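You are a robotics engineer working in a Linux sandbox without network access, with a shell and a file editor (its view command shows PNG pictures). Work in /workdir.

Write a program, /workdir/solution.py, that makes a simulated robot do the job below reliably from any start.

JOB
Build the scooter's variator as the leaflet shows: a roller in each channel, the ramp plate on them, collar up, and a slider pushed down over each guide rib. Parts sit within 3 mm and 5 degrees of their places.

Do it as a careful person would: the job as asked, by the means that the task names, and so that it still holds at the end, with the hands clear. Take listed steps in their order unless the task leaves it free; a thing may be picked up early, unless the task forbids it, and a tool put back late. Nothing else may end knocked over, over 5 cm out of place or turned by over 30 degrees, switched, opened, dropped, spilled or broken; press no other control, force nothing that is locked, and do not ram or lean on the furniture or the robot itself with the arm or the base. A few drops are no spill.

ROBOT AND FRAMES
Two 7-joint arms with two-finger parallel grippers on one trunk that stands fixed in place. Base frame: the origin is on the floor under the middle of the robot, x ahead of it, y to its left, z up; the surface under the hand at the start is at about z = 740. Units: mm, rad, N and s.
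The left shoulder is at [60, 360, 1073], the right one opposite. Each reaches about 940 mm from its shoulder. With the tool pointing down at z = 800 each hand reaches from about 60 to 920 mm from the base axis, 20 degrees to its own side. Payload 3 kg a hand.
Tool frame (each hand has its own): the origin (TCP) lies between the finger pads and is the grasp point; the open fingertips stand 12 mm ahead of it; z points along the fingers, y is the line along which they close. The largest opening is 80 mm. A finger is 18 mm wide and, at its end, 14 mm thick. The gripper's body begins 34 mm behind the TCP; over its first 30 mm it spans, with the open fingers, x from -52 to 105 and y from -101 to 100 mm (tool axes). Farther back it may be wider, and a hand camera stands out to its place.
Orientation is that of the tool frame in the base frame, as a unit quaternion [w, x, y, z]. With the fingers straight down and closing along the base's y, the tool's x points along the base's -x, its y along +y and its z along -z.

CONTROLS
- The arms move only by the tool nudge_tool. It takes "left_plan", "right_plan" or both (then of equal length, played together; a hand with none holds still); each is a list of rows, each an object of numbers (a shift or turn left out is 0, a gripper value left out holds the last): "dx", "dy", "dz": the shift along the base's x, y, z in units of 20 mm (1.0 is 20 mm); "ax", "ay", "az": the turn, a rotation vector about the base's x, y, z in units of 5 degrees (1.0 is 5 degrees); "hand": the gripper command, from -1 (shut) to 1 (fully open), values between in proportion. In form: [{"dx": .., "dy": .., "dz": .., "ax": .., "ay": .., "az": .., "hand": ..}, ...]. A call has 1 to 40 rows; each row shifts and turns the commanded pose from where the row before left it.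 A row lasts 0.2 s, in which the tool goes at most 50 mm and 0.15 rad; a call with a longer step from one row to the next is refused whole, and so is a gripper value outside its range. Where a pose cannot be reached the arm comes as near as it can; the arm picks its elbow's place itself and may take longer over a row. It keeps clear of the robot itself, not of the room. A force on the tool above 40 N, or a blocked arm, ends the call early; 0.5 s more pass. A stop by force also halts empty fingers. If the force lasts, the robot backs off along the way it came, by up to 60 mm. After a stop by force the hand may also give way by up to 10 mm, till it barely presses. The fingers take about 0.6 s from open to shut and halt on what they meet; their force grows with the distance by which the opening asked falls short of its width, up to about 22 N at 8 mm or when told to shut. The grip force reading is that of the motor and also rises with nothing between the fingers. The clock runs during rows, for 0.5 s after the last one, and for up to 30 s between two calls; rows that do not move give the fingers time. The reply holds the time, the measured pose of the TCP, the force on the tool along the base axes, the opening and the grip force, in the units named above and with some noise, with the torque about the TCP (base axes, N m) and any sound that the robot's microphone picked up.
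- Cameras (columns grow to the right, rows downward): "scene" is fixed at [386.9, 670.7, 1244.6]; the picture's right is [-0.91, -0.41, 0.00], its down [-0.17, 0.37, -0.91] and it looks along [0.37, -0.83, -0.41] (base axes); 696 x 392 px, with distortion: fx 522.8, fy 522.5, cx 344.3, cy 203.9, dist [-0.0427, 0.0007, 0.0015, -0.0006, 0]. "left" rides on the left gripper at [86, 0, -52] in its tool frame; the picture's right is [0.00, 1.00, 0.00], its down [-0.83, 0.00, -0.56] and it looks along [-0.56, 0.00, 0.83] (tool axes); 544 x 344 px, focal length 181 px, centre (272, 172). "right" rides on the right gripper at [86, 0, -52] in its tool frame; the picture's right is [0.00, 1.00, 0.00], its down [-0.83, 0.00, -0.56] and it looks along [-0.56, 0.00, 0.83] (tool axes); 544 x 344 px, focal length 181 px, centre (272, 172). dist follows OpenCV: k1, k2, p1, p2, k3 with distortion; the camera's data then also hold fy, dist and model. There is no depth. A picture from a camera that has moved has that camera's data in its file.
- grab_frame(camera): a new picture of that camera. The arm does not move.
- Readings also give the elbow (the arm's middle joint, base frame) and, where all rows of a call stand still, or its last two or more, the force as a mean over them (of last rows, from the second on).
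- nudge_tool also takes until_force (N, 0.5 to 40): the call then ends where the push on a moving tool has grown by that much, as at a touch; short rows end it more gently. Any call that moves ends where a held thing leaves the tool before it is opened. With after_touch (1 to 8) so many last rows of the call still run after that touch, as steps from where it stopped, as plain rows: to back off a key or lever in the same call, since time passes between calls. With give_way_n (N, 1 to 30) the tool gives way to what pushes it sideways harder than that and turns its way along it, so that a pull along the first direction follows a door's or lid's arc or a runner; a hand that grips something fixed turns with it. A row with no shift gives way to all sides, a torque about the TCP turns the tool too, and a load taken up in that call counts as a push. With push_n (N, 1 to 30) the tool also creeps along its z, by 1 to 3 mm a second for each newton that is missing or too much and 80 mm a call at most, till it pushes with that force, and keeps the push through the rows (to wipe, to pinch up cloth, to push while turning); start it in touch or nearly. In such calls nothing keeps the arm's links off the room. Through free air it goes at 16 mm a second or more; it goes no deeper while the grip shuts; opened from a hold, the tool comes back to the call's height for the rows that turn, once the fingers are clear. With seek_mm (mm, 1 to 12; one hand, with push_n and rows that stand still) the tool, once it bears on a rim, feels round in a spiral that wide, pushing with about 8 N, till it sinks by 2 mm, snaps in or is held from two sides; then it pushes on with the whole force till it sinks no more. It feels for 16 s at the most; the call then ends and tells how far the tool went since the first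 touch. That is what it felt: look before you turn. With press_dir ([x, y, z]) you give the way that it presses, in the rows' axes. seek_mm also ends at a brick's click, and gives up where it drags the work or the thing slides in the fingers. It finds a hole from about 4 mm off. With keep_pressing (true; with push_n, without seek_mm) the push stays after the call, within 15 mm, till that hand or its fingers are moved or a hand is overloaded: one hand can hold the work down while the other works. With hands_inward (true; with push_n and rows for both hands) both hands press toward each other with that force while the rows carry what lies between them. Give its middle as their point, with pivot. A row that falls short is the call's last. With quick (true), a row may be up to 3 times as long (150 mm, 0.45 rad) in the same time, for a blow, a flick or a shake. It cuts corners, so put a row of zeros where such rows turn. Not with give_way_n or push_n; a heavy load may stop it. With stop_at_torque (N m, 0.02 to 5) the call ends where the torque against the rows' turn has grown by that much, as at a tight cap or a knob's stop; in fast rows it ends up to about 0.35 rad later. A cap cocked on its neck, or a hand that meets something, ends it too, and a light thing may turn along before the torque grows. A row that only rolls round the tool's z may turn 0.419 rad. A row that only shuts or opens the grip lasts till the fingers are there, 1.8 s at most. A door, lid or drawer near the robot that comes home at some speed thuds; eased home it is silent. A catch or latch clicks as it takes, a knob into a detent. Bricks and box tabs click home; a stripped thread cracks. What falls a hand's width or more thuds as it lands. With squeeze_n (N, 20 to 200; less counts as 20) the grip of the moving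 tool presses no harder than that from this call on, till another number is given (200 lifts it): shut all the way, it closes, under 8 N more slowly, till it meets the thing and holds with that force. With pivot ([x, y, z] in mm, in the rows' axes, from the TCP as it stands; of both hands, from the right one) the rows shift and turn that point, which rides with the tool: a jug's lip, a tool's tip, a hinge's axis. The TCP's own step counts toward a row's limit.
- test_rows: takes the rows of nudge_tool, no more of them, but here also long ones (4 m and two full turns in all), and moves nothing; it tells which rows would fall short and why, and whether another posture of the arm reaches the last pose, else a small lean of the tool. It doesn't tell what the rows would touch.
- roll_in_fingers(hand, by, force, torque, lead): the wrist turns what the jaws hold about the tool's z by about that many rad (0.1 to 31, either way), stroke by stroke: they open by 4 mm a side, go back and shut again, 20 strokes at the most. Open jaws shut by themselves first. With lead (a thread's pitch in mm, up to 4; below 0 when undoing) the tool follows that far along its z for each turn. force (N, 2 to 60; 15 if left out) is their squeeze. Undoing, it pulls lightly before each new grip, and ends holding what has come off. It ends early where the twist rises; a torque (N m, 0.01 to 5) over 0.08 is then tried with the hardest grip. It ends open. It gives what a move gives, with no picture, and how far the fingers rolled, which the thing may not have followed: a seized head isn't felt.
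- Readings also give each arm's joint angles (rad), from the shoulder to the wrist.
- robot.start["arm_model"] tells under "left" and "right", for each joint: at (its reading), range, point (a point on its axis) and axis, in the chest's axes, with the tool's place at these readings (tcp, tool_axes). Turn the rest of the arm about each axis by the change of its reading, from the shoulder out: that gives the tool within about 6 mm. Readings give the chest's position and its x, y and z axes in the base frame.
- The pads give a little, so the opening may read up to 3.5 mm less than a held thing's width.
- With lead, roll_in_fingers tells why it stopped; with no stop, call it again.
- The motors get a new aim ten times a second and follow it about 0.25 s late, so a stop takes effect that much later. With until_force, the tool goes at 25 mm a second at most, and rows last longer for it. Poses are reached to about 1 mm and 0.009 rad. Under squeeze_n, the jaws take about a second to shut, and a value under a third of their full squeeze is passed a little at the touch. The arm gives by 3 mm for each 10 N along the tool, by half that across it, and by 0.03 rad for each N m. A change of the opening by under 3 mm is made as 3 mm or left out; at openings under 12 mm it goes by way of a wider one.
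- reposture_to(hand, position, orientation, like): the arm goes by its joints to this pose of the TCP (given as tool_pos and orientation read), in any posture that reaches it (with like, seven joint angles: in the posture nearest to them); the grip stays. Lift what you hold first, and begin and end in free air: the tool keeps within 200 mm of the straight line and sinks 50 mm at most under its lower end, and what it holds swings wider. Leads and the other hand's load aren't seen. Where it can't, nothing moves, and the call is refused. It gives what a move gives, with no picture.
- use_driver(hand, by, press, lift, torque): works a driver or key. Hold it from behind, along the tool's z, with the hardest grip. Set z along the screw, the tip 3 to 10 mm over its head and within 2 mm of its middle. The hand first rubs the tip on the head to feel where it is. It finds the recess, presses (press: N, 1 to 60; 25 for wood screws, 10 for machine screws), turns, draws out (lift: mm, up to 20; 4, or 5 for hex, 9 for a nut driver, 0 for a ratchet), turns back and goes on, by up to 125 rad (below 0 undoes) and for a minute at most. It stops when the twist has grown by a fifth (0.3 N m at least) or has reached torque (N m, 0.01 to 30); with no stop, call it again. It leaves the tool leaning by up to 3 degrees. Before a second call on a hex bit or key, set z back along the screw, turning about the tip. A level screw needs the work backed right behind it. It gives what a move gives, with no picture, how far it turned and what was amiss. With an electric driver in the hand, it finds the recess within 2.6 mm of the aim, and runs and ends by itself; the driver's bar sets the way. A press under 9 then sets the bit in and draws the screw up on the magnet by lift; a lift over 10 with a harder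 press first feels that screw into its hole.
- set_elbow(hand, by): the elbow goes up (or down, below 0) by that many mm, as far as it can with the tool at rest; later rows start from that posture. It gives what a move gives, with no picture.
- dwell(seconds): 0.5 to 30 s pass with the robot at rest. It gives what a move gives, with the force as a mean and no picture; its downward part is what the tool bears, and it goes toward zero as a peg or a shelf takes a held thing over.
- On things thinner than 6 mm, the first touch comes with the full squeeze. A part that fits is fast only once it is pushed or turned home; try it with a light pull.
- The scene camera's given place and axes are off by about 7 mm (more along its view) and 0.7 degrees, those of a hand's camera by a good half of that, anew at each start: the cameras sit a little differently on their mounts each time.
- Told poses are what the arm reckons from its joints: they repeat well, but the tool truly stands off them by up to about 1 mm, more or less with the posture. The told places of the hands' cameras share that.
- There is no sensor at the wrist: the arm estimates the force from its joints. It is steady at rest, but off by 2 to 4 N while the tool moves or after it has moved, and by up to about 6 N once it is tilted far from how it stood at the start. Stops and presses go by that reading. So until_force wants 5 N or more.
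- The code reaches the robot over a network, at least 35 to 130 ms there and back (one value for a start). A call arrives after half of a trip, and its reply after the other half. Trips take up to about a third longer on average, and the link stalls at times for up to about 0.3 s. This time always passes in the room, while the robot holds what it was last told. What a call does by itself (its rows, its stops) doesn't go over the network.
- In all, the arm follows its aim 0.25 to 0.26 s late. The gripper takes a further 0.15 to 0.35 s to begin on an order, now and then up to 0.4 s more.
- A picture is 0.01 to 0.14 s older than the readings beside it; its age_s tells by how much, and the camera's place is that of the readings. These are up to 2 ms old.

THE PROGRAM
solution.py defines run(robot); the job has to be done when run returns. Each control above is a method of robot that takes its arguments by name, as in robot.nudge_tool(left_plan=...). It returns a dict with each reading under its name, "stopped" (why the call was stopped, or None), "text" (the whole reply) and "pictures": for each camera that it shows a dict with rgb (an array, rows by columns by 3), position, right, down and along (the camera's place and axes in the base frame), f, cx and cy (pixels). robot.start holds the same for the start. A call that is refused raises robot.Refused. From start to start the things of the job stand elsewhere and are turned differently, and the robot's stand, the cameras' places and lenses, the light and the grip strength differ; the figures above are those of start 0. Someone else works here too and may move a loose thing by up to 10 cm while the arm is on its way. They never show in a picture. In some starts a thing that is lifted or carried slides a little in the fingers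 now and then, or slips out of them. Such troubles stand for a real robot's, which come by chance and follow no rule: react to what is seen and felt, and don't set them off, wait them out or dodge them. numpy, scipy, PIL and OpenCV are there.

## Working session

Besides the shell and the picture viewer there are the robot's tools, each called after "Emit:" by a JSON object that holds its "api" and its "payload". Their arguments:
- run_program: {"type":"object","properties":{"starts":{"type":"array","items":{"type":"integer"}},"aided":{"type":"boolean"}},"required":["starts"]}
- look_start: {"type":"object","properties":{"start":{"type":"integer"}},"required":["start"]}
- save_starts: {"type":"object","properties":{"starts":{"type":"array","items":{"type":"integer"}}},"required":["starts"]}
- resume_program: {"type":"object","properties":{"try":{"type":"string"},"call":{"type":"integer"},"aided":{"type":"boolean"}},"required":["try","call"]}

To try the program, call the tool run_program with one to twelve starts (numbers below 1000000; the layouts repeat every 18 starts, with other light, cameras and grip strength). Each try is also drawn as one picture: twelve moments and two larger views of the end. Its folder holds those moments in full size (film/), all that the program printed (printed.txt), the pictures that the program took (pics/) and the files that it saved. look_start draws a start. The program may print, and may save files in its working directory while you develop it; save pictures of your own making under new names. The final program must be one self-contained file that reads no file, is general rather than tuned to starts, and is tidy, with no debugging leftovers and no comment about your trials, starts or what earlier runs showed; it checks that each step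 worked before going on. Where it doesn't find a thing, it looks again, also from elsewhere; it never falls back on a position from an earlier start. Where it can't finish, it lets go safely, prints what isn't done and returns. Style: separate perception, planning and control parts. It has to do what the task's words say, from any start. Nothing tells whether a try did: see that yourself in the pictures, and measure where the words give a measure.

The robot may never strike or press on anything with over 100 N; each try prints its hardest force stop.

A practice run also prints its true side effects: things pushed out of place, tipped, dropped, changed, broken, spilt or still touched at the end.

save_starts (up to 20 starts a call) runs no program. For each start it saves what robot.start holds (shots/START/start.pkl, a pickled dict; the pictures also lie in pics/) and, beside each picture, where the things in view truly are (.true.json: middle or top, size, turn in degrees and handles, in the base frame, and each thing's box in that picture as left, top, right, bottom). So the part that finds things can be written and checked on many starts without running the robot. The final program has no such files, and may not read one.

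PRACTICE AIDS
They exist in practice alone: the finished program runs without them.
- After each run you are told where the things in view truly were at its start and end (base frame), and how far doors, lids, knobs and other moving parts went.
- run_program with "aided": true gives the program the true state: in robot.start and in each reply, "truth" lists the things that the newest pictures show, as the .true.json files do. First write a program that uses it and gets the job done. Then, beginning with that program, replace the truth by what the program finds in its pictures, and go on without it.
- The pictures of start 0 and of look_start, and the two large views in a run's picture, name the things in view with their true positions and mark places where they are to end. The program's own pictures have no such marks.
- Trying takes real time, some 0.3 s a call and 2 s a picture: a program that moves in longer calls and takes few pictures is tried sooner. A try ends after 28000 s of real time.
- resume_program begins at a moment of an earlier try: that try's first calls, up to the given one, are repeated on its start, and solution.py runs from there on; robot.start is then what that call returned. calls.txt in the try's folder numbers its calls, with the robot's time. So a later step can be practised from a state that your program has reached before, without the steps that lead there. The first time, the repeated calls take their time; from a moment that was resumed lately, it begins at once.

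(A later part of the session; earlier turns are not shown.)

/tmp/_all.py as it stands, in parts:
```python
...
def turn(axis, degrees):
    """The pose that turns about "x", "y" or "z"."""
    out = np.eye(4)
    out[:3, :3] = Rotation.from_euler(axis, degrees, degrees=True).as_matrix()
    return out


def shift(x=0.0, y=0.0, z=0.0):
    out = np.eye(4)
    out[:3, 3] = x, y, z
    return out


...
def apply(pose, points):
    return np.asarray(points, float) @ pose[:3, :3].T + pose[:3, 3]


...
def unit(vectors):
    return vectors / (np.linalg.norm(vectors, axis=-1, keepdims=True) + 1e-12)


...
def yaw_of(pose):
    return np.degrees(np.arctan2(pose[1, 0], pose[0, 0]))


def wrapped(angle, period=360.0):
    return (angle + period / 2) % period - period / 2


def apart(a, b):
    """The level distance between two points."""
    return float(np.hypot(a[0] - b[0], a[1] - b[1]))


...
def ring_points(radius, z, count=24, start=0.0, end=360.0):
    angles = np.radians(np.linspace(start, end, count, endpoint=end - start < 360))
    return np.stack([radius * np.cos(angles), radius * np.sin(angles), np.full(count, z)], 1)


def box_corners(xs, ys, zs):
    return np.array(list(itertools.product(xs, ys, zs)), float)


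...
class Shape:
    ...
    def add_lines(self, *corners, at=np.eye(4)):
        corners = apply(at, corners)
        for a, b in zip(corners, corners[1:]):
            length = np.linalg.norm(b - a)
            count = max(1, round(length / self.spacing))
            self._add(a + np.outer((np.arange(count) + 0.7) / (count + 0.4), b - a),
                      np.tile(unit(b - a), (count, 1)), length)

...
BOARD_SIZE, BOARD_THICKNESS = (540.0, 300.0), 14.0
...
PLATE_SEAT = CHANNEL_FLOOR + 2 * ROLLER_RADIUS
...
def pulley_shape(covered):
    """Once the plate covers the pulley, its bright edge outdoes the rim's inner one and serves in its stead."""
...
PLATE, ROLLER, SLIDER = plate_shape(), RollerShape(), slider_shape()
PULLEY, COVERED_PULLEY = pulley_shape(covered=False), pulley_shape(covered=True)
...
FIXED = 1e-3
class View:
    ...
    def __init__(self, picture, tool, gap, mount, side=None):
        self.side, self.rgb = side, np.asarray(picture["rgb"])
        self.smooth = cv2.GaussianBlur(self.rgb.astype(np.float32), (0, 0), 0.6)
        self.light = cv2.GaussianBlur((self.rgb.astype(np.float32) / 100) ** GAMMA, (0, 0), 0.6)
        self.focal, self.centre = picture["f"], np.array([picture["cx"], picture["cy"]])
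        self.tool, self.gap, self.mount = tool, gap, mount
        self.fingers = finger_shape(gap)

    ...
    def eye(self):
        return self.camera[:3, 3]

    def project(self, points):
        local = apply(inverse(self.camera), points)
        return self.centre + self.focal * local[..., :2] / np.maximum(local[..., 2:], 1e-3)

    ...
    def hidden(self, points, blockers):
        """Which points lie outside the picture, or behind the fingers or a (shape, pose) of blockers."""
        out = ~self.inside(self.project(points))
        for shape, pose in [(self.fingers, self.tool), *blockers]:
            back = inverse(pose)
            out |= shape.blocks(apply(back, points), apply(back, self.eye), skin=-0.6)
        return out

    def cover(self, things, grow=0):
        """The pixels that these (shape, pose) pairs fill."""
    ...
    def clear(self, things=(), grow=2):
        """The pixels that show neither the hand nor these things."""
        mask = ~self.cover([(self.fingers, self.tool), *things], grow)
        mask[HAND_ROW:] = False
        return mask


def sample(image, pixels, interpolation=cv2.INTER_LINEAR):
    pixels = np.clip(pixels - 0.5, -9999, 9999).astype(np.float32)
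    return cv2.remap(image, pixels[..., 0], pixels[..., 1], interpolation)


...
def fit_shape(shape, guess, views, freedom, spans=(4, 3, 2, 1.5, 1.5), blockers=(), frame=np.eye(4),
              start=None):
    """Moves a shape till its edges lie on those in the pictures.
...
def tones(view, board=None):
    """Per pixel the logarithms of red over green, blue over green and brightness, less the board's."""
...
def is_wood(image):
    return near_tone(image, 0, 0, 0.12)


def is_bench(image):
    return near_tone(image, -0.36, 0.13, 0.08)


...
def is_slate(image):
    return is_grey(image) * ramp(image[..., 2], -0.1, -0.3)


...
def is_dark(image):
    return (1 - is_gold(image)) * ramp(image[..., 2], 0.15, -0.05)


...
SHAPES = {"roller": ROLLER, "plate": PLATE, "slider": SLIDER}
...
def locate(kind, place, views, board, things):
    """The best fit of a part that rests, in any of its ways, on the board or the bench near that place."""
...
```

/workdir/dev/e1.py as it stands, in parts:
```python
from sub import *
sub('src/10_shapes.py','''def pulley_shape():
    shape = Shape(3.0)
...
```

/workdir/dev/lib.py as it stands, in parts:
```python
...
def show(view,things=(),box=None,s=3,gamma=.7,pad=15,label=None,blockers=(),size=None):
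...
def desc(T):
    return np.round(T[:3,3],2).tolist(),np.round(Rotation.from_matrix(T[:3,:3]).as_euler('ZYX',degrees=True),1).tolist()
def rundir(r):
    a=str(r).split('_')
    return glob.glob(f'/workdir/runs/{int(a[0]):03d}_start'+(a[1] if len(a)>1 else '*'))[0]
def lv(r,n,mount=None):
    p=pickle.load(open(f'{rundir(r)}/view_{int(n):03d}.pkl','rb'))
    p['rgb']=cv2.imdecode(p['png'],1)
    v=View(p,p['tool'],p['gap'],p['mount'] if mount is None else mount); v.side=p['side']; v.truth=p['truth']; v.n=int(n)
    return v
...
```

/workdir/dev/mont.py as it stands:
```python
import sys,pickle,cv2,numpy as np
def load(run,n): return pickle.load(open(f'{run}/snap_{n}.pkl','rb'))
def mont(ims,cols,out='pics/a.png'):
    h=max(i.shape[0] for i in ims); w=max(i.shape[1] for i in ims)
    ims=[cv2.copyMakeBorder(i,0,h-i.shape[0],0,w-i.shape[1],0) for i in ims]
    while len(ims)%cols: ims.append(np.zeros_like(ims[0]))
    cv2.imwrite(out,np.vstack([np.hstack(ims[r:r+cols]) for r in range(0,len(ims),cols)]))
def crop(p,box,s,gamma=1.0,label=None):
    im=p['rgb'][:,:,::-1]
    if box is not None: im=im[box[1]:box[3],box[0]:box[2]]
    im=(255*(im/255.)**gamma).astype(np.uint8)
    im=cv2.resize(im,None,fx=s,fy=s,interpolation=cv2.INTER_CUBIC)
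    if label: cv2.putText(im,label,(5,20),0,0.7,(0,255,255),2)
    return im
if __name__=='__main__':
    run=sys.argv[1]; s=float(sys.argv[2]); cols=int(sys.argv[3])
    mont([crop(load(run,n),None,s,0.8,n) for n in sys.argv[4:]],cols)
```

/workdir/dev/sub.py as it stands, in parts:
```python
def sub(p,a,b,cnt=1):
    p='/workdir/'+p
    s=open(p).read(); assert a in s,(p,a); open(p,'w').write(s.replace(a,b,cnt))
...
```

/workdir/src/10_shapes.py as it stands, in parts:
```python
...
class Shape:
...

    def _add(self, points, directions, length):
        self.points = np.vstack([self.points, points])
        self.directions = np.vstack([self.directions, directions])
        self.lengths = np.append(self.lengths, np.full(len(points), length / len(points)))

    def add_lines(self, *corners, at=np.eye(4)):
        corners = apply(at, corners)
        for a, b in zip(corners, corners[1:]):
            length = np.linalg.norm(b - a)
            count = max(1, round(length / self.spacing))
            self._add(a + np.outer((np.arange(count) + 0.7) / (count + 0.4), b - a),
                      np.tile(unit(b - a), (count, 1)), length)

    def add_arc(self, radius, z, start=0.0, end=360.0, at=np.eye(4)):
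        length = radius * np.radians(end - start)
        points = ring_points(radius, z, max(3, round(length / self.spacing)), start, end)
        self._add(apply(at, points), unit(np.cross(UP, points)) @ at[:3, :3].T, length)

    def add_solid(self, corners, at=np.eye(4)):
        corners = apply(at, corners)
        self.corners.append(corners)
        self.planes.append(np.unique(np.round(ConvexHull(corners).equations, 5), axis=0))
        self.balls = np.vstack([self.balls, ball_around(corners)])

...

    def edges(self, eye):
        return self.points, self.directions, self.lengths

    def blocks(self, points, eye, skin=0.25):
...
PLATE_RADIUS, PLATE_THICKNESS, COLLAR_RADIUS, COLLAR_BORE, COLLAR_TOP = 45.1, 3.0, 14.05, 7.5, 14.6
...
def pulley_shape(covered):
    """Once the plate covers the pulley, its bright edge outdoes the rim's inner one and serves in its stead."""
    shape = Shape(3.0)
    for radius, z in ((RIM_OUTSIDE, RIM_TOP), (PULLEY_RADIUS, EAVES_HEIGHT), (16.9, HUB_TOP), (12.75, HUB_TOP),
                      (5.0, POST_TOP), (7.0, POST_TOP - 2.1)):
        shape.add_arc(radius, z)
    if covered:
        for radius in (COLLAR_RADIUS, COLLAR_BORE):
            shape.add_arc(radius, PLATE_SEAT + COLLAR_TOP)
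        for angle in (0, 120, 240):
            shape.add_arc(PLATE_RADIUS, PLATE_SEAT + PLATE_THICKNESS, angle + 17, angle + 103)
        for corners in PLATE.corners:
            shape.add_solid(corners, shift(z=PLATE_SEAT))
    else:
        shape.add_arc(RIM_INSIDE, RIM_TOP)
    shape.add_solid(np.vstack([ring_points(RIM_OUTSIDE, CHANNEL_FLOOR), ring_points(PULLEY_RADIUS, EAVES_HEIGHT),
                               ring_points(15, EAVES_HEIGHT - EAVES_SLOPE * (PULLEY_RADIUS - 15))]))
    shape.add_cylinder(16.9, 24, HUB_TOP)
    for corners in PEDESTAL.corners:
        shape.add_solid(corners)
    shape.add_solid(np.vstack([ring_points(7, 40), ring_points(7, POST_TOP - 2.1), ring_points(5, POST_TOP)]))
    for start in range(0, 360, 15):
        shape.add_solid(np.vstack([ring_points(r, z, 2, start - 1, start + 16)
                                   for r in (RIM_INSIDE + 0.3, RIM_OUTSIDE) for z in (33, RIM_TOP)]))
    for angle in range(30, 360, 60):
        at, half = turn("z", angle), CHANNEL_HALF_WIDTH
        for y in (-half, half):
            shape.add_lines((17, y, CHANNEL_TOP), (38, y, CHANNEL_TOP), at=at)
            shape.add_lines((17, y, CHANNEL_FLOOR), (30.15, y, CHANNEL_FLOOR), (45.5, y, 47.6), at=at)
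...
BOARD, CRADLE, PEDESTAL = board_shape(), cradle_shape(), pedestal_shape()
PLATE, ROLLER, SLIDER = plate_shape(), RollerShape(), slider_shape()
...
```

```bash
cd /workdir; awk '/#34[0-9] |#35[0-9] |#40[5-9] |#41[0-8] |#46[0-9] |#47[0-9] |^refit_pulley|^grip/' runs/034_start108/trace.txt | sed -n '/#340/,$p' | cut -c1-230 | head -80
```

```text
  #340 t641.7 l n7 d[0.0, 0.0, 30.0]   -> [723.8, -49.2, 856.0] F[-0.3, -0.2, 0.2] gap 23.2 0.0 j3 0.6  
  #342 look left [723.8 -49.3 855.9] roll 178 lean -15 gap 23.2
  #343 t650.5 l n34 d[-283.8, 349.3, 204.1]   -> [439.5, 300.6, 1060.8] F[0.3, -1.9, 0.7] gap 23.2 0.0 j3 0.4  
  #344 t658.0 r n31 d[420.6, 183.1, -258.9] [23.0]  -> [861.1, -117.7, 799.7] F[-1.1, 1.4, -1.4] gap 23.2 0.1 j3 0.6  
  #346 look right [ 860.8 -117.4  800.2] roll -176 lean -15 gap 23.2
  #347 t660.3 r n3 d[0.0, 1.1, -9.3]  {'until_force': 8} -> [860.6, -115.7, 790.8] F[-0.8, 1.7, -1.5] gap 23.2 0.1 j3 0.6  
  #348 t661.2 r n2 d[0.3, -0.5, -0.3]  {'until_force': 8} -> [861.2, -116.4, 790.9] F[-0.7, 1.7, -1.6] gap 23.2 0.0 j3 0.6  
  #349 t663.0 r n6 d[0.0, 0.0, -14.0]  {'until_force': 8} -> [861.2, -116.7, 776.4] F[-0.2, 2.0, -1.9] gap 23.2 0.1 j3 0.5  
  #350 t664.5 r n3 d[0.0, 0.0, 0.0] [0.0]  -> [861.3, -116.7, 776.4] F[-0.2, 2.1, -1.8] gap 16.4 33.8 j3 0.5  
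grip found ([859.5, -116.7, 762.6], [3.8, -0.0, 0.0]) held ([-5.3, -0.0, 12.9], [0.0, -15.0, 180.0]) plan [-5.1, -0.0, 12.9] 
  #351 t666.5 r n7 d[0.0, 0.0, 15.0]  {'until_force': 7} -> [861.3, -116.5, 791.1] F[-0.1, 2.4, -2.3] gap 16.4 34.1 j3 0.5  
  #352 t670.1 r n15 d[-74.1, 31.1, 67.7]   -> [787.0, -85.6, 858.9] F[-1.6, 1.6, -1.2] gap 16.4 34.4 j3 0.4  
  #354 look right [787.2 -85.8 859.1] roll 118 lean -15 gap 16.4
refit_pulley True ([768.0, -48.9, 753.1], [51.3, -0.0, 0.0]) sup 0.66 
  #355 t674.1 r n4 d[-5.4, 1.7, -13.8]  {'until_force': 8} -> [781.5, -84.1, 845.6] F[-1.0, 2.5, -1.1] gap 16.4 34.0 j3 0.4  
  #356 t676.0 r n9 d[0.0, 0.0, -11.0]  {'until_force': 8} -> [782.5, -84.0, 843.2] F[-0.2, 2.3, 1.1] gap 16.4 33.3 j3 0.4 stopped in row 7 (right hand): the force on the tool changed by as much as was asked 
  #357 t677.5 r n5 d[0.0, 0.0, 3.0]   -> [781.4, -83.6, 845.8] F[-0.6, 1.9, -1.5] gap 16.4 33.8 j3 0.4  
  #358 t679.9 r n9 d[0.0, 0.0, 22.0]  {'until_force': 7} -> [781.2, -84.1, 867.6] F[-0.8, 1.8, -0.4] gap 16.4 33.5 j3 0.4  
refit_pulley True ([767.9, -48.9, 753.2], [58.5, -0.0, 0.0]) sup 0.80 
refit_pulley True ([768.0, -49.8, 753.9], [58.5, -0.0, 0.0]) sup 0.69 (3.0s)
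  #405 look right [ 863.1 -117.1  801.6] roll -176 lean -15 gap 22.6
  #406 t788.0 r n3 d[-0.9, 0.4, -11.5]  {'until_force': 8} -> [861.9, -115.8, 789.6] F[0.2, 0.3, -2.3] gap 22.6 0.1 j3 0.7  
  #407 t789.0 r n2 d[0.1, -0.5, 0.2]  {'until_force': 8} -> [862.2, -116.2, 790.1] F[0.2, 0.1, -2.1] gap 22.6 0.0 j3 0.7  
  #408 t790.7 r n6 d[0.0, 0.0, -14.0]  {'until_force': 8} -> [862.5, -117.1, 776.5] F[0.3, 1.2, -1.5] gap 22.6 0.0 j3 0.7  
  #409 t792.3 r n3 d[0.0, 0.0, 0.0] [0.0]  -> [862.5, -117.1, 776.5] F[0.2, 1.2, -1.5] gap 16.4 33.9 j3 0.7  
grip found ([860.6, -116.7, 762.1], [3.7, -0.0, 0.0]) held ([-5.5, -0.0, 13.4], [0.0, -15.0, 180.0]) plan [-5.1, -0.0, 12.9] 
  #410 t794.2 r n7 d[0.0, 0.0, 15.0]  {'until_force': 7} -> [862.5, -117.1, 791.5] F[0.4, 1.0, -1.2] gap 16.4 34.3 j3 0.7  
  #411 t797.9 r n15 d[-75.3, 32.0, 68.0]   -> [786.7, -85.3, 859.7] F[-0.7, 0.8, -2.0] gap 16.4 33.9 j3 0.5  
  #413 look right [786.7 -85.3 859.7] roll 118 lean -15 gap 16.4
refit_pulley True ([767.9, -48.8, 753.5], [51.7, -0.0, 0.0]) sup 0.73 (1.7s)
  #414 t802.0 r n4 d[-4.9, 1.5, -13.6]  {'until_force': 8} -> [782.0, -83.7, 845.8] F[-2.2, 2.6, -1.0] gap 16.4 34.1 j3 0.5  
  #415 t804.1 r n9 d[0.0, 0.0, -11.0]  {'until_force': 8} -> [783.1, -83.5, 842.8] F[-2.2, 2.0, 0.7] gap 16.4 33.8 j3 0.5 stopped in row 8 (right hand): the force on the tool changed by as much as was asked 
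  #416 t805.6 r n5 d[0.0, 0.0, 3.0]   -> [781.8, -83.4, 845.0] F[-1.8, 1.2, -1.0] gap 16.4 33.8 j3 0.5  
  #417 t808.0 r n9 d[0.0, 0.0, 22.0]  {'until_force': 7} -> [782.0, -83.6, 868.0] F[-1.4, 0.6, -0.9] gap 16.4 33.3 j3 0.5  
refit_pulley True ([768.2, -48.9, 753.3], [58.3, -0.0, 0.0]) sup 0.81 (1.7s)
refit_pulley True ([767.9, -49.7, 754.0], [58.5, -0.0, 0.0]) sup 0.69 (3.4s)
  #461 look right [860.6 -79.7 853.4] roll 20 lean 24 gap 80.0
  #462 t910.7 r n29 d[0.6, -36.8, -52.3] [23.0]  -> [861.1, -116.0, 801.1] F[0.4, 0.5, -2.3] gap 22.6 0.1 j3 0.5  
  #464 look right [ 861.2 -116.1  801.3] roll -177 lean -15 gap 22.6
  #465 t913.0 r n3 d[0.0, -0.4, -10.9]  {'until_force': 8} -> [860.9, -117.1, 790.0] F[0.6, -0.2, -1.7] gap 22.6 0.0 j3 0.5  
  #466 t914.0 r n2 d[0.1, 0.4, 0.1]  {'until_force': 8} -> [861.9, -116.4, 790.3] F[-0.1, 0.3, -1.6] gap 22.6 0.2 j3 0.5  
  #467 t915.8 r n6 d[0.0, 0.0, -14.0]  {'until_force': 8} -> [861.3, -116.2, 776.6] F[-0.6, 1.1, -1.5] gap 22.6 0.1 j3 0.5  
  #468 t917.4 r n3 d[0.0, 0.0, 0.0] [0.0]  -> [861.3, -116.2, 776.5] F[-0.6, 1.0, -1.5] gap 16.4 33.9 j3 0.5  
grip found ([859.5, -116.5, 762.4], [3.4, -0.0, 0.0]) held ([-5.3, -0.0, 13.1], [0.0, -15.0, 180.0]) plan [-5.1, -0.0, 12.9] 
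  #469 t919.3 r n7 d[0.0, 0.0, 15.0]  {'until_force': 7} -> [861.8, -116.2, 791.1] F[1.2, 0.3, -2.6] gap 16.4 33.5 j3 0.5  
  #470 t922.9 r n15 d[-74.8, 31.3, 68.1]   -> [786.9, -84.9, 859.8] F[-1.2, 0.9, -1.4] gap 16.4 34.0 j3 0.3  
  #472 look right [787.  -84.8 859.5] roll 119 lean -15 gap 16.4
refit_pulley True ([767.9, -48.7, 753.6], [58.3, -0.0, 0.0]) sup 0.74 (1.6s)
  #473 t927.0 r n4 d[-1.2, 3.1, -14.0]  {'until_force': 8} -> [785.9, -82.3, 845.4] F[-1.1, 1.4, -1.2] gap 16.4 34.4 j3 0.3  
  #474 t929.4 r n9 d[0.0, 0.0, -11.0]  {'until_force': 8} -> [785.8, -82.0, 833.7] F[-1.6, 2.4, -1.3] gap 16.4 34.5 j3 0.3  
  #475 t930.7 r n4 d[1.1, -2.1, -0.0]   -> [786.9, -83.8, 833.7] F[-2.2, 2.4, -1.4] gap 16.4 34.1 j3 0.3  
  #476 t934.7 r n17 d[0.0, 0.0, -15.0]  {'until_force': 12} -> [787.2, -83.8, 823.1] F[-1.5, 0.9, 3.7] gap 16.4 34.2 j3 0.3  
  #477 t935.8 r n3 d[0.0, 0.0, -0.8]   -> [787.2, -83.8, 823.1] F[-1.5, 0.9, 3.7] gap 16.4 33.8 j3 0.3  
  #478 t936.8 r n2 d[0.0, 0.0, 4.5]   -> [786.6, -84.1, 823.6] F[-1.1, 1.9, -1.4] gap 16.4 34.0 j3 0.3  
  #479 t938.3 r n3 d[0.0, 0.0, 0.0] [22.9]  -> [786.6, -84.2, 823.6] F[-1.5, 1.4, -2.5] gap 22.3 0.0 j3 0.3  
grip found ([761.6, 84.4, 763.3], [177.9, 0.0, -0.0]) held ([0.5, -0.0, 8.2], [-90.0, 0.0, 180.0]) plan [-0.0, -0.0, 8.2] 
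grip found ([615.4, -11.1, 763.2], [120.5, -0.0, -0.0]) held ([0.7, -0.0, 14.9], [180.0, -7.5, 180.0]) plan [0.6, -0.0, 14.2] 
refit_pulley True ([768.4, -49.5, 753.9], [58.6, -0.0, 0.0]) sup 0.61 (1.8s)
refit_pulley True ([768.7, -49.4, 753.8], [58.3, -0.0, 0.0]) sup 0.63 (3.6s)
refit_pulley True ([768.6, -49.6, 753.8], [58.3, -0.0, 0.0]) sup 0.67 (3.7s)
```

```bash
cd /workdir/dev; ls ../runs/034_start108/held* ; cat > t63.py <<'E'
from lib import *
r='34_108'
ims=[]
for n in (354,413,472):
    st=pickle.load(open(f'{rundir(r)}/held_{n:03d}.pkl','rb')); v=lv(r,n)
    P=st['pulley']; bl=[(SLIDER,v.tool@st['held'])]+[(SHAPES[k],P@p) for (k,_),p in st['seated'].items() if k=='slider']
    for yaw in (51.3,58.4):
        Q=shift(*P[:3,3])@turn('z',yaw)
        f=fit_shape(COVERED_PULLEY,Q,[v],(3,3,.7,FIXED,FIXED,FIXED),(2,1.5,1.5),bl)
        print(n,yaw,desc(f.pose),f.support,f.length)
        ims.append(show(v,[(COVERED_PULLEY,f.pose)],blockers=bl,size=520,label=f'{n} {yaw}'))
    ims.append(show(v,[],box=np.r_[v.project(P[:3,3]+[0,0,50])-[110,80],v.project(P[:3,3]+[0,0,50])+[110,100]].astype(int),size=520))
mont(ims,3,'../pics/a.png')
E
timeout 560 python -u t63.py
```

```text
../runs/034_start108/held_135.pkl
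../runs/034_start108/held_154.pkl
../runs/034_start108/held_171.pkl
../runs/034_start108/held_192.pkl
../runs/034_start108/held_209.pkl
../runs/034_start108/held_227.pkl
../runs/034_start108/held_302.pkl
../runs/034_start108/held_332.pkl
../runs/034_start108/held_354.pkl
../runs/034_start108/held_413.pkl
../runs/034_start108/held_472.pkl
../runs/034_start108/held_515.pkl
354 51.3 ([767.96, -48.84, 752.98], [51.3, 0.0, -0.0]) 0.6597111699566426 488.2581944486126
354 58.4 ([767.94, -48.85, 752.99], [58.4, 0.0, -0.0]) 0.6596158688162583 490.72239265853835
413 51.3 ([767.89, -48.77, 753.43], [51.3, 0.0, -0.0]) 0.7129930076617169 528.6853255908479
413 58.4 ([767.86, -48.77, 753.45], [58.4, 0.0, -0.0]) 0.7241162693885381 543.3668211998885
472 51.3 ([767.91, -48.68, 753.49], [51.3, 0.0, -0.0]) 0.7204487097577565 541.551913238767
472 58.4 ([767.9, -48.71, 753.57], [58.4, 0.0, -0.0]) 0.735172540858127 554.8783475165144
```

View /workdir/pics/a.png

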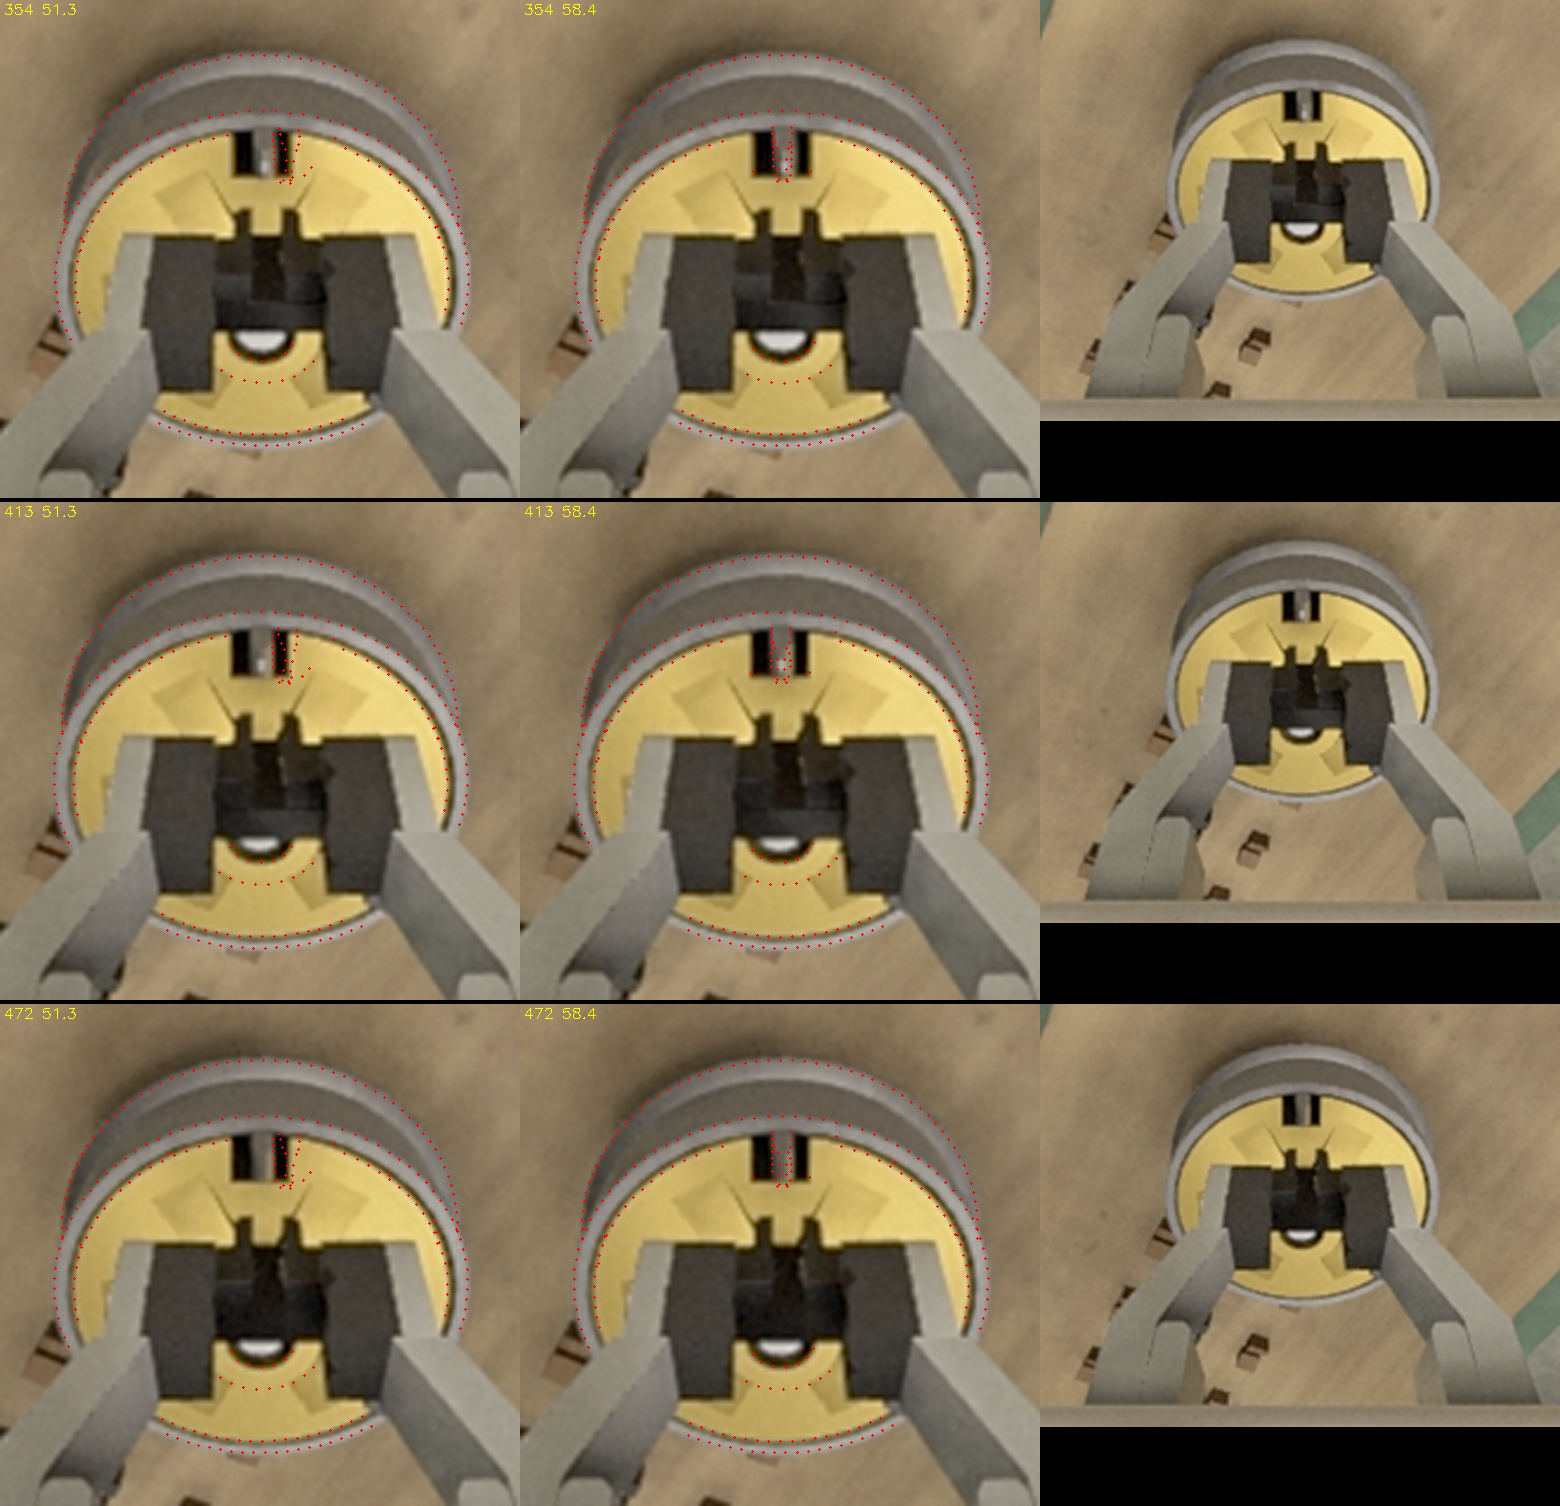

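```bash
cd /workdir/dev; cat > t64.py <<'E'
from lib import *
RIB=np.vstack([apply(turn('z',a),box_corners((40.5,43,45.5),[0],(57,60,63))) for a in (0,120,240)])
rows=[]
for d in sorted(glob.glob('/workdir/runs/03[0-4]_start*')):
    r=os.path.basename(d)[1:3]+'_'+d.split('start')[1]
    for f in sorted(glob.glob(d+'/held_*.pkl')):
        st=pickle.load(open(f,'rb'))
        if st['kind']!='slider': continue
        n=int(f[-7:-4]); v=lv(r,n); P=st['pulley']
        bl=[(SLIDER,v.tool@st['held'])]+[(SHAPES[k],P@p) for (k,_),p in st['seated'].items() if k=='slider']
        im=tones(v,st['board']); out=[]
        for dy in (-12,-7,0,7,12):
            m=apply(P@turn('z',dy),RIB); ok=~v.hidden(m,bl)
            t=sample(im,v.project(m)[None])[0,ok]
            out.append((int(ok.sum()),np.round(np.median(t,0),2).tolist()) if ok.any() else None)
        print(r,n,out[1:4])
E
timeout 560 python -u t64.py | sed 's/np.float32//g' | python -c "
import sys,re
for l in sys.stdin: print(re.sub(r'(\.\d\d)\d+',r'\1',l.rstrip()))" | head -70
```

```text
30_13 383 [(27, [-0.09, 0.23, -0.94]), (27, [-0.11, 0.21, -0.49]), (27, [-0.05, 0.20, -1.05])]
30_13 409 [(9, [0.34, 0.07, -2.60]), (9, [-0.05, 0.10, -0.62]), (9, [0.20, -0.15, -2.5])]
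30_13 470 [(9, [-0.07, 0.12, -0.20]), (15, [-0.10, 0.15, -0.46]), (9, [-0.07, 0.20, -0.15])]
30_17 344 [(27, [-0.09, 0.20, -0.37]), (27, [-0.07, 0.18, -0.51]), (27, [-0.00, 0.07, -0.43])]
30_17 489 [(18, [-0.05, 0.09, -0.27]), (21, [-0.10, 0.23, -0.37]), (18, [-0.10, 0.25, -0.60])]
30_17 568 [(9, [-0.05, 0.20, -0.30]), (15, [-0.07, 0.20, -0.70]), (9, [-0.02, 0.10, -0.25])]
30_7 251 [(27, [-0.10, 0.20, -0.62]), (27, [-0.10, 0.20, -0.74]), (27, [-0.10, 0.20, -0.61])]
30_7 271 [(9, [0.10, -0.5, -1.78]), (9, [-0.11, 0.25, -0.37]), (9, [0.02, -0.28, -1.30])]
30_7 313 [(9, [0.05, -0.64, -0.80]), (9, [-0.05, 0.07, -0.51]), (9, [0.05, -0.68, -1.25])]
30_8 461 [(27, [-0.10, 0.21, -0.46]), (27, [-0.10, 0.20, -0.66]), (27, [-0.10, 0.17, -0.64])]
30_8 481 [(18, [-0.07, 0.09, -0.07]), (21, [-0.11, 0.20, -0.61]), (18, [-0.07, 0.18, -1.11])]
30_8 529 [(9, [0.01, -0.37, -0.27]), (9, [-0.07, 0.12, -0.62]), (9, [0.44, -0.37, -2.49])]
31_19 238 [(9, [0.23, -0.21, -2.45]), (9, [-0.07, 0.14, -0.50]), (9, [0.12, -0.47, -1.60])]
31_19 259 [(18, [-0.11, 0.20, -0.92]), (21, [-0.11, 0.20, -0.73]), (18, [-0.01, 0.05, -0.50])]
31_19 299 [(9, [0.10, -0.55, -2.07]), (9, [-0.07, 0.20, -0.62]), (9, [0.14, -0.43, -1.89])]
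31_20 253 [(27, [-0.10, 0.20, -0.37]), (27, [-0.07, 0.15, -0.61]), (27, [-0.09, 0.20, -0.41])]
31_20 275 [(18, [-0.05, 0.05, -0.15]), (21, [-0.10, 0.20, -0.61]), (18, [-0.02, 0.11, -0.99])]
31_20 297 [(9, [0.37, -0.54, -2.0]), (9, [-0.05, 0.12, -0.57]), (9, [0.47, -0.30, -2.02])]
31_22 260 [(27, [-0.10, 0.18, -0.36]), (27, [-0.10, 0.18, -0.54]), (27, [-0.10, 0.18, -0.51])]
31_22 281 [(9, [0.18, -0.56, -1.83]), (9, [-0.07, 0.15, -0.40]), (9, [0.18, -0.34, -2.10])]
31_22 325 [(9, [-0.03, 0.14, -0.49]), (15, [-0.10, 0.18, -0.56]), (9, [-0.05, 0.14, -0.33])]
31_24 294 [(27, [-0.07, 0.25, -0.68]), (27, [-0.10, 0.25, -0.40]), (27, [-0.07, 0.21, -0.64])]
31_24 315 [(18, [-0.11, 0.23, -0.60]), (21, [-0.09, 0.17, -0.62]), (18, [-0.00, 0.07, -0.37])]
31_24 493 [(9, [-0.12, 0.25, -0.17]), (15, [-0.12, 0.25, -0.46]), (9, [-0.07, 0.18, -0.21])]
31_27 243 [(27, [-0.07, 0.20, -0.36]), (27, [-0.07, 0.20, -0.56]), (27, [-0.05, 0.21, -0.5])]
31_27 316 [(18, [-0.07, 0.21, -0.23]), (21, [-0.09, 0.20, -0.69]), (18, [0.00, 0.14, -1.12])]
31_27 377 [(9, [0.74, -0.28, -2.21]), (9, [-0.03, 0.12, -0.61]), (9, [0.62, -0.33, -2.21])]
31_30 256 [(27, [-0.07, 0.10, -1.0]), (27, [-0.07, 0.10, -0.99]), (27, [-0.07, 0.14, -0.81])]
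31_30 278 [(18, [-0.07, 0.15, -0.09]), (21, [-0.09, 0.15, -0.61]), (18, [-0.09, 0.20, -0.97])]
31_30 298 [(9, [0.02, 0.10, -2.78]), (9, [-0.09, 0.21, -0.37]), (9, [0.01, -0.25, -2.15])]
31_32 287 [(9, [0.05, -0.37, -1.48]), (9, [-0.09, 0.15, -0.37]), (12, [0.09, -0.27, -1.52])]
31_32 313 [(9, [0.62, -0.25, -2.16]), (9, [-0.02, 0.12, -0.56]), (9, [0.30, -0.28, -1.41])]
31_32 333 [(9, [-0.05, 0.18, -0.23]), (18, [-0.09, 0.17, -0.95]), (9, [-0.07, 0.18, -0.25])]
31_33 234 [(27, [-0.10, 0.21, -0.55]), (27, [-0.10, 0.23, -0.57]), (27, [-0.10, 0.23, -0.49])]
31_33 301 [(18, [-0.09, 0.20, -0.75]), (21, [-0.07, 0.21, -0.55]), (18, [-0.03, 0.10, -0.28])]
31_33 340 [(9, [-0.12, 0.21, -0.34]), (15, [-0.10, 0.25, -0.44]), (9, [-0.05, 0.18, -0.33])]
32_36 344 [(9, [0.02, -0.43, -1.25]), (9, [-0.09, 0.18, -0.49]), (9, [0.10, -0.27, -2.63])]
32_36 386 [(12, [0.15, -0.44, -1.62]), (9, [-0.05, 0.07, -0.52]), (9, [0.10, -0.57, -1.03])]
32_36 683 [(9, [-0.07, 0.05, -0.46]), (15, [-0.10, 0.23, -0.79]), (9, [-0.05, 0.15, -0.40])]
32_39 242 [(27, [-0.10, 0.18, -0.50]), (27, [-0.10, 0.23, -0.61]), (27, [-0.10, 0.23, -0.44])]
32_39 265 [(10, [0.20, -0.40, -1.54]), (9, [-0.02, 0.05, -0.50]), (9, [0.37, -0.37, -2.21])]
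32_39 288 [(9, [-0.05, 0.10, -0.23]), (15, [-0.07, 0.20, -0.82]), (9, [-0.07, 0.23, -0.23])]
32_41 241 [(9, [0.05, 0.17, -2.91]), (9, [-0.10, 0.20, -0.54]), (9, [0.05, -0.27, -1.84])]
32_41 262 [(9, [0.07, -0.31, -2.11]), (9, [-0.10, 0.15, -0.46]), (9, [0.05, -0.50, -1.66])]
32_41 326 [(10, [-0.07, 0.17, -0.28]), (15, [-0.07, 0.15, -0.60]), (10, [-0.07, 0.14, -0.37])]
32_44 263 [(27, [-0.07, 0.20, -0.50]), (27, [-0.10, 0.20, -0.55]), (27, [-0.05, 0.18, -0.56])]
32_44 291 [(18, [-0.05, 0.07, -0.33]), (21, [-0.10, 0.23, -0.23]), (18, [-0.11, 0.25, -0.43])]
32_44 331 [(9, [-0.02, 0.11, -0.46]), (18, [-0.09, 0.23, -0.93]), (9, [-0.03, 0.14, -0.37])]
32_46 242 [(27, [-0.11, 0.23, -0.70]), (27, [-0.11, 0.21, -0.58]), (27, [-0.12, 0.23, -0.58])]
32_46 265 [(9, [0.09, -0.18, -2.63]), (9, [-0.10, 0.25, -0.41]), (9, [0.02, -0.18, -1.88])]
32_46 307 [(9, [-0.07, 0.15, -0.15]), (15, [-0.09, 0.21, -0.81]), (9, [-0.07, 0.11, -0.17])]
32_47 252 [(12, [0.15, -0.23, -1.85]), (9, [-0.01, 0.14, -0.63]), (9, [0.30, -0.27, -2.48])]
32_47 272 [(18, [-0.12, 0.25, -1.02]), (21, [-0.10, 0.21, -0.64]), (18, [-0.01, 0.05, -0.07])]
32_47 404 [(9, [-0.07, 0.20, -0.15]), (15, [-0.07, 0.20, -0.69]), (9, [-0.07, 0.10, -0.05])]
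32_49 383 [(27, [-0.10, 0.25, -0.81]), (27, [-0.10, 0.23, -0.43]), (27, [-0.09, 0.21, -0.75])]
32_49 403 [(9, [0.07, -0.09, -2.5]), (9, [-0.10, 0.21, -0.47]), (9, [0.02, -0.11, -2.07])]
32_49 470 [(9, [0.07, 0.07, -2.54]), (9, [-0.09, 0.20, -0.46]), (9, [0.07, 0.0, -1.90])]
32_49 531 [(9, [-0.09, 0.17, -0.43]), (15, [-0.09, 0.14, -0.61]), (9, [-0.02, 0.12, -0.18])]
32_52 241 [(27, [-0.03, 0.18, -0.54]), (27, [-0.07, 0.18, -0.56]), (27, [-0.05, 0.14, -0.52])]
32_52 263 [(9, [0.10, -0.17, -2.13]), (9, [-0.05, 0.17, -0.34]), (9, [0.12, -0.23, -2.32])]
32_52 397 [(9, [-0.07, 0.14, -0.14]), (15, [-0.10, 0.20, -0.5]), (9, [-0.09, 0.20, -0.12])]
32_53 345 [(9, [0.05, -0.46, -1.75]), (9, [-0.10, 0.21, -0.46]), (9, [0.03, -0.23, -2.69])]
32_53 405 [(9, [0.27, -0.20, -1.95]), (9, [-0.05, 0.12, -0.51]), (9, [0.20, -0.43, -2.26])]
32_53 444 [(9, [-0.05, 0.15, -0.18]), (15, [-0.10, 0.18, -0.75]), (9, [-0.05, 0.18, -0.18])]
32_56 246 [(27, [-0.10, 0.23, -0.34]), (27, [-0.10, 0.17, -0.57]), (27, [-0.07, 0.18, -0.44])]
32_56 275 [(18, [-0.02, 0.18, -0.40]), (21, [-0.09, 0.20, -0.58]), (18, [-0.00, 0.14, -0.97])]
32_56 297 [(9, [0.12, -0.57, -1.02]), (9, [-0.09, 0.21, -0.23]), (9, [0.23, -0.67, -1.63])]
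32_60 249 [(27, [-0.07, 0.15, -0.68]), (27, [-0.11, 0.25, -0.43]), (27, [-0.07, 0.18, -0.72])]
32_60 271 [(18, [-0.09, 0.23, -0.63]), (21, [-0.09, 0.20, -0.70]), (18, [-0.03, 0.09, -0.23])]
32_60 298 [(9, [0.40, -0.28, -1.80]), (9, [-0.07, 0.12, -0.66]), (9, [0.23, -0.46, -1.57])]
```

```bash
cd /workdir/dev; cat > t65.py <<'E'
from lib import *
import lib
from multiprocessing import Pool
C2=pulley_shape(True)
for a in (0,120,240):
    C2.add_lines((44.4,-6.65,3),(33.45,-6.65,3),(33.45,6.65,3),(44.4,6.65,3),at=shift(z=PLATE_SEAT)@turn('z',a))
jobs=[]
for d in sorted(glob.glob('/workdir/runs/03[0-4]_start*')):
    r=os.path.basename(d)[1:3]+'_'+d.split('start')[1]
    for f in sorted(glob.glob(d+'/held_*.pkl')):
        if pickle.load(open(f,'rb'))['kind']=='slider': jobs.append((r,f))
def one(job):
    r,f=job; st=pickle.load(open(f,'rb'))
    n=int(f[-7:-4]); v=lv(r,n); P=st['pulley']
    bl=[(SLIDER,v.tool@st['held'])]+[(SHAPES[k],P@p) for (k,_),p in st['seated'].items() if k=='slider']
    T=[t['yaw'] for t in v.truth if t['name'] in('variator pulley','ramp plate')]
    out=[]
    for M in (COVERED_PULLEY,C2):
        F=[fit_shape(M,P,[v],(3,3,.7,FIXED,FIXED,15),(3,2,1.5),bl,start=P@turn('z',a)) for a in range(-15,16,3)]
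        b=max(F,key=lambda f:f.support); o=[f for f in F if abs(wrapped(yaw_of(f.pose)-yaw_of(b.pose)))>3]
        s=max(o,key=lambda f:f.support)
        b2=fit_shape(M,P,[v],(3,3,.7,FIXED,FIXED,15),(2,1.5,1.5),bl,start=b.pose)
        out+=[wrapped(yaw_of(b2.pose)-T[0]-30,60) if T else np.nan,b.support-s.support,yaw_of(b2.pose)]
    return r,n,out
with Pool(2) as p:
    R=[]
    for r,n,o in p.imap(one,jobs):
        R.append(o)
        if min(o[1],o[4])<0.012 or abs(o[2]-o[5])>0.8: print(r,n,np.round(o,3),flush=True)
R=np.array(R); print(len(R),'err',np.nanstd(R[:,[0,3]],0),'margin',np.percentile(R[:,[1,4]],[0,5,25,50],axis=0).round(3))
E
timeout 560 python -u t65.py
```

```text
30_7 313 [-4.1400e-01  1.1000e-02  5.8586e+01 -2.6100e-01  4.0000e-02  5.8739e+01]
31_19 299 [-1.600e-01  7.000e-03  6.084e+01 -2.000e-01  3.300e-02  6.080e+01]
31_20 253 [1.2150e+00 3.0000e-02 6.1215e+01 6.8000e-02 1.0300e-01 6.0068e+01]
31_32 313 [6.9600e-01 6.0000e-03 5.9696e+01 5.0200e-01 2.3000e-02 5.9502e+01]
31_33 340 [8.6200e-01 1.2000e-02 6.0862e+01 5.6000e-02 3.3000e-02 6.0056e+01]
32_61 247 [1.8800e+00 1.4000e-02 5.6880e+01 1.2800e-01 3.1000e-02 5.5128e+01]
34_108 354 [-8.0000e-02  8.0000e-03  5.7920e+01  2.3000e-02  2.4000e-02  5.8023e+01]
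34_108 413 [-7.2700e+00  1.0000e-03  5.1730e+01 -4.9300e-01  2.3000e-02  5.8507e+01]
34_108 472 [-7.200e-01  4.000e-03  5.828e+01 -3.300e-01  3.000e-02  5.867e+01]
90 err [0.91446435 0.37313809] margin [[0.001 0.023]
 [0.009 0.031]
 [0.028 0.051]
 [0.041 0.064]]
```

```bash
cd /workdir; cat dev/sub.py; python - <<'E'
import sys; sys.path.insert(0,'dev')
from sub import *
sub('src/10_shapes.py','''        for radius in (COLLAR_RADIUS, COLLAR_BORE):
            shape.add_arc(radius, PLATE_SEAT + COLLAR_TOP)
        for angle in (0, 120, 240):
            shape.add_arc(PLATE_RADIUS, PLATE_SEAT + PLATE_THICKNESS, angle + 17, angle + 103)
        for corners in PLATE.corners:
            shape.add_solid(corners, shift(z=PLATE_SEAT))
''','''        shape.add_shape(PLATE, shift(z=PLATE_SEAT))
''')
sub('src/10_shapes.py','''    for corners in PEDESTAL.corners:
        shape.add_solid(corners)
''','''    shape.add_shape(PEDESTAL)
''')
sub('src/10_shapes.py','''    def edges(self, eye):
        return self.points, self.directions, self.lengths
''','''    def add_shape(self, other, at=np.eye(4)):
        self._add(apply(at, other.points), other.directions @ at[:3, :3].T, other.lengths)
        for corners in other.corners:
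            self.add_solid(corners, at)

    def edges(self, eye):
        return self.points, self.directions, self.lengths
''')
sub('src/10_shapes.py','''    def _add(self, points, directions, length):''','''    def _add(self, points, directions, lengths):''')
sub('src/10_shapes.py','''np.append(self.lengths, np.full(len(points), length / len(points)))''','''np.append(self.lengths, np.broadcast_to(lengths, len(points)))''')
sub('src/10_shapes.py','''np.tile(unit(b - a), (count, 1)), length)''','''np.tile(unit(b - a), (count, 1)), length / count)''')
sub('src/10_shapes.py','''@ at[:3, :3].T, length)''','''@ at[:3, :3].T, length / len(points))''')
E
cd dev; sed -i 's/^for a in (0,120,240):/for a in ():/; s/for M in (COVERED_PULLEY,C2)/for M in (COVERED_PULLEY,COVERED_PULLEY)/' t65.py; timeout 560 python -u t65.py
```

```text
def sub(p,a,b,cnt=1):
    p='/workdir/'+p
    s=open(p).read(); assert a in s,(p,a); open(p,'w').write(s.replace(a,b,cnt))
def between(p,a,b,new):
    p='/workdir/'+p
    s=open(p).read(); i=s.index(a); j=s.index(b,i) if b else len(s); open(p,'w').write(s[:i]+new+s[j:])
90 err [0.3684576 0.3684576] margin [[0.028 0.028]
 [0.033 0.033]
 [0.048 0.048]
 [0.065 0.065]]
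```

```bash
cd /workdir/dev; cat > t66.py <<'E'
from lib import *
import re,ast
from multiprocessing import Pool
def P(t): 
    T=shift(*t[0]); T[:3,:3]=Rotation.from_euler('ZYX',t[1],degrees=True).as_matrix(); return T
jobs=[]
for d in sorted(glob.glob('/workdir/runs/03[0-4]_start*')+glob.glob('/workdir/runs/02[6-9]_start*')):
    if not os.path.exists(d+'/trace.txt'): continue
    r=os.path.basename(d)[1:3]+'_'+d.split('start')[1]; looks=[]
    S=sorted(glob.glob(d+'/state_*.pkl'))
    if not S: continue
    for l in open(d+'/trace.txt'):
        m=re.match(r'\s+#(\d+) look',l)
        if m: looks.append(int(m[1]))
        m=re.match(r'\s+bears_out slider (\w+) sup (\S+) (.*)',l)
        if m:
            s=[f for f in S if int(f[-7:-4])<=looks[-1]] or S[:1]
            jobs.append((r,looks[-2:],m[1],float(m[2]),ast.literal_eval(m[3]),s[-1]))
def feats(pose,V,board,things):
    out=[]
    for v in V:
        im=tones(v,board); ins=v.cover([(SLIDER,pose)])&v.clear(things); ar=v.cover([(SLIDER,pose)],7)&v.clear([(SLIDER,pose)])
        if ins.sum()<10 or not ar.any(): out.append([np.nan]*9); continue
        x=im[ins]
        out.append([is_wood(x).mean(),is_bench(x).mean(),is_slate(x).mean(),is_dark(x).mean(),*np.median(x,0),np.linalg.norm(np.median(x,0)-np.median(im[ar],0)),ins.sum()])
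    return np.array(out)
def one(job):
    r,ns,ok,sup,pose,sf=job; st=pickle.load(open(sf,'rb')); V=[lv(r,n) for n in ns]; pose=P(pose)
    tr=[np.array(t['centre']) for v in V for t in v.truth if 'slider' in t['name']]
    near=min([np.linalg.norm(c-pose[:3,3]) for c in tr],default=99)
    things=[(PULLEY,st['pulley'])]
    res=[(r,ns,near<6,sup,pose,feats(pose,V,st['board'],things))]
    rng=np.random.default_rng(ns[0]); k=0
    al=[np.array(t['centre']) for v in V for t in v.truth if 'slider' in t['name'] or 'roller' in t['name']]+[p[1][:3,3] for p in st['loose']]
    for _ in range(60):
        p=pose[:3,3]+np.r_[rng.uniform(-70,70,2),0]
        loc=np.abs((p[:2]-st['board'][:2,3])@st['board'][:2,:2])-np.array(BOARD_SIZE)/2
        if abs(loc.max())>8 and apart(p,st['pulley'][:3,3])>70 and rng.random()>0.05: continue
        if min([apart(c,p) for c in al],default=99)<30 or apart(p,st['pulley'][:3,3])<45: continue
        if any(apart(q[1][:3,3],p)<60 for q in st['loose'] if q[0]=='plate'): continue
        if any(v.hidden(p+ring_points(10,0,8),things).any() for v in V): continue
        f=locate('slider',p,V,st['board'],things)
        res.append((r,ns,False,f.support,f.pose,feats(f.pose,V,st['board'],things))); k+=1
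        if k>=1: break
    return res
print(len(jobs))
R=[]
import time; t=time.time()
with Pool(2) as p:
    for x in p.imap(one,jobs):
        R+=x
        if time.time()-t>520: break
pickle.dump(R,open('t66.pkl','wb')); print(len(R))
E
timeout 560 python -u t66.py
```

```text
197
385
```

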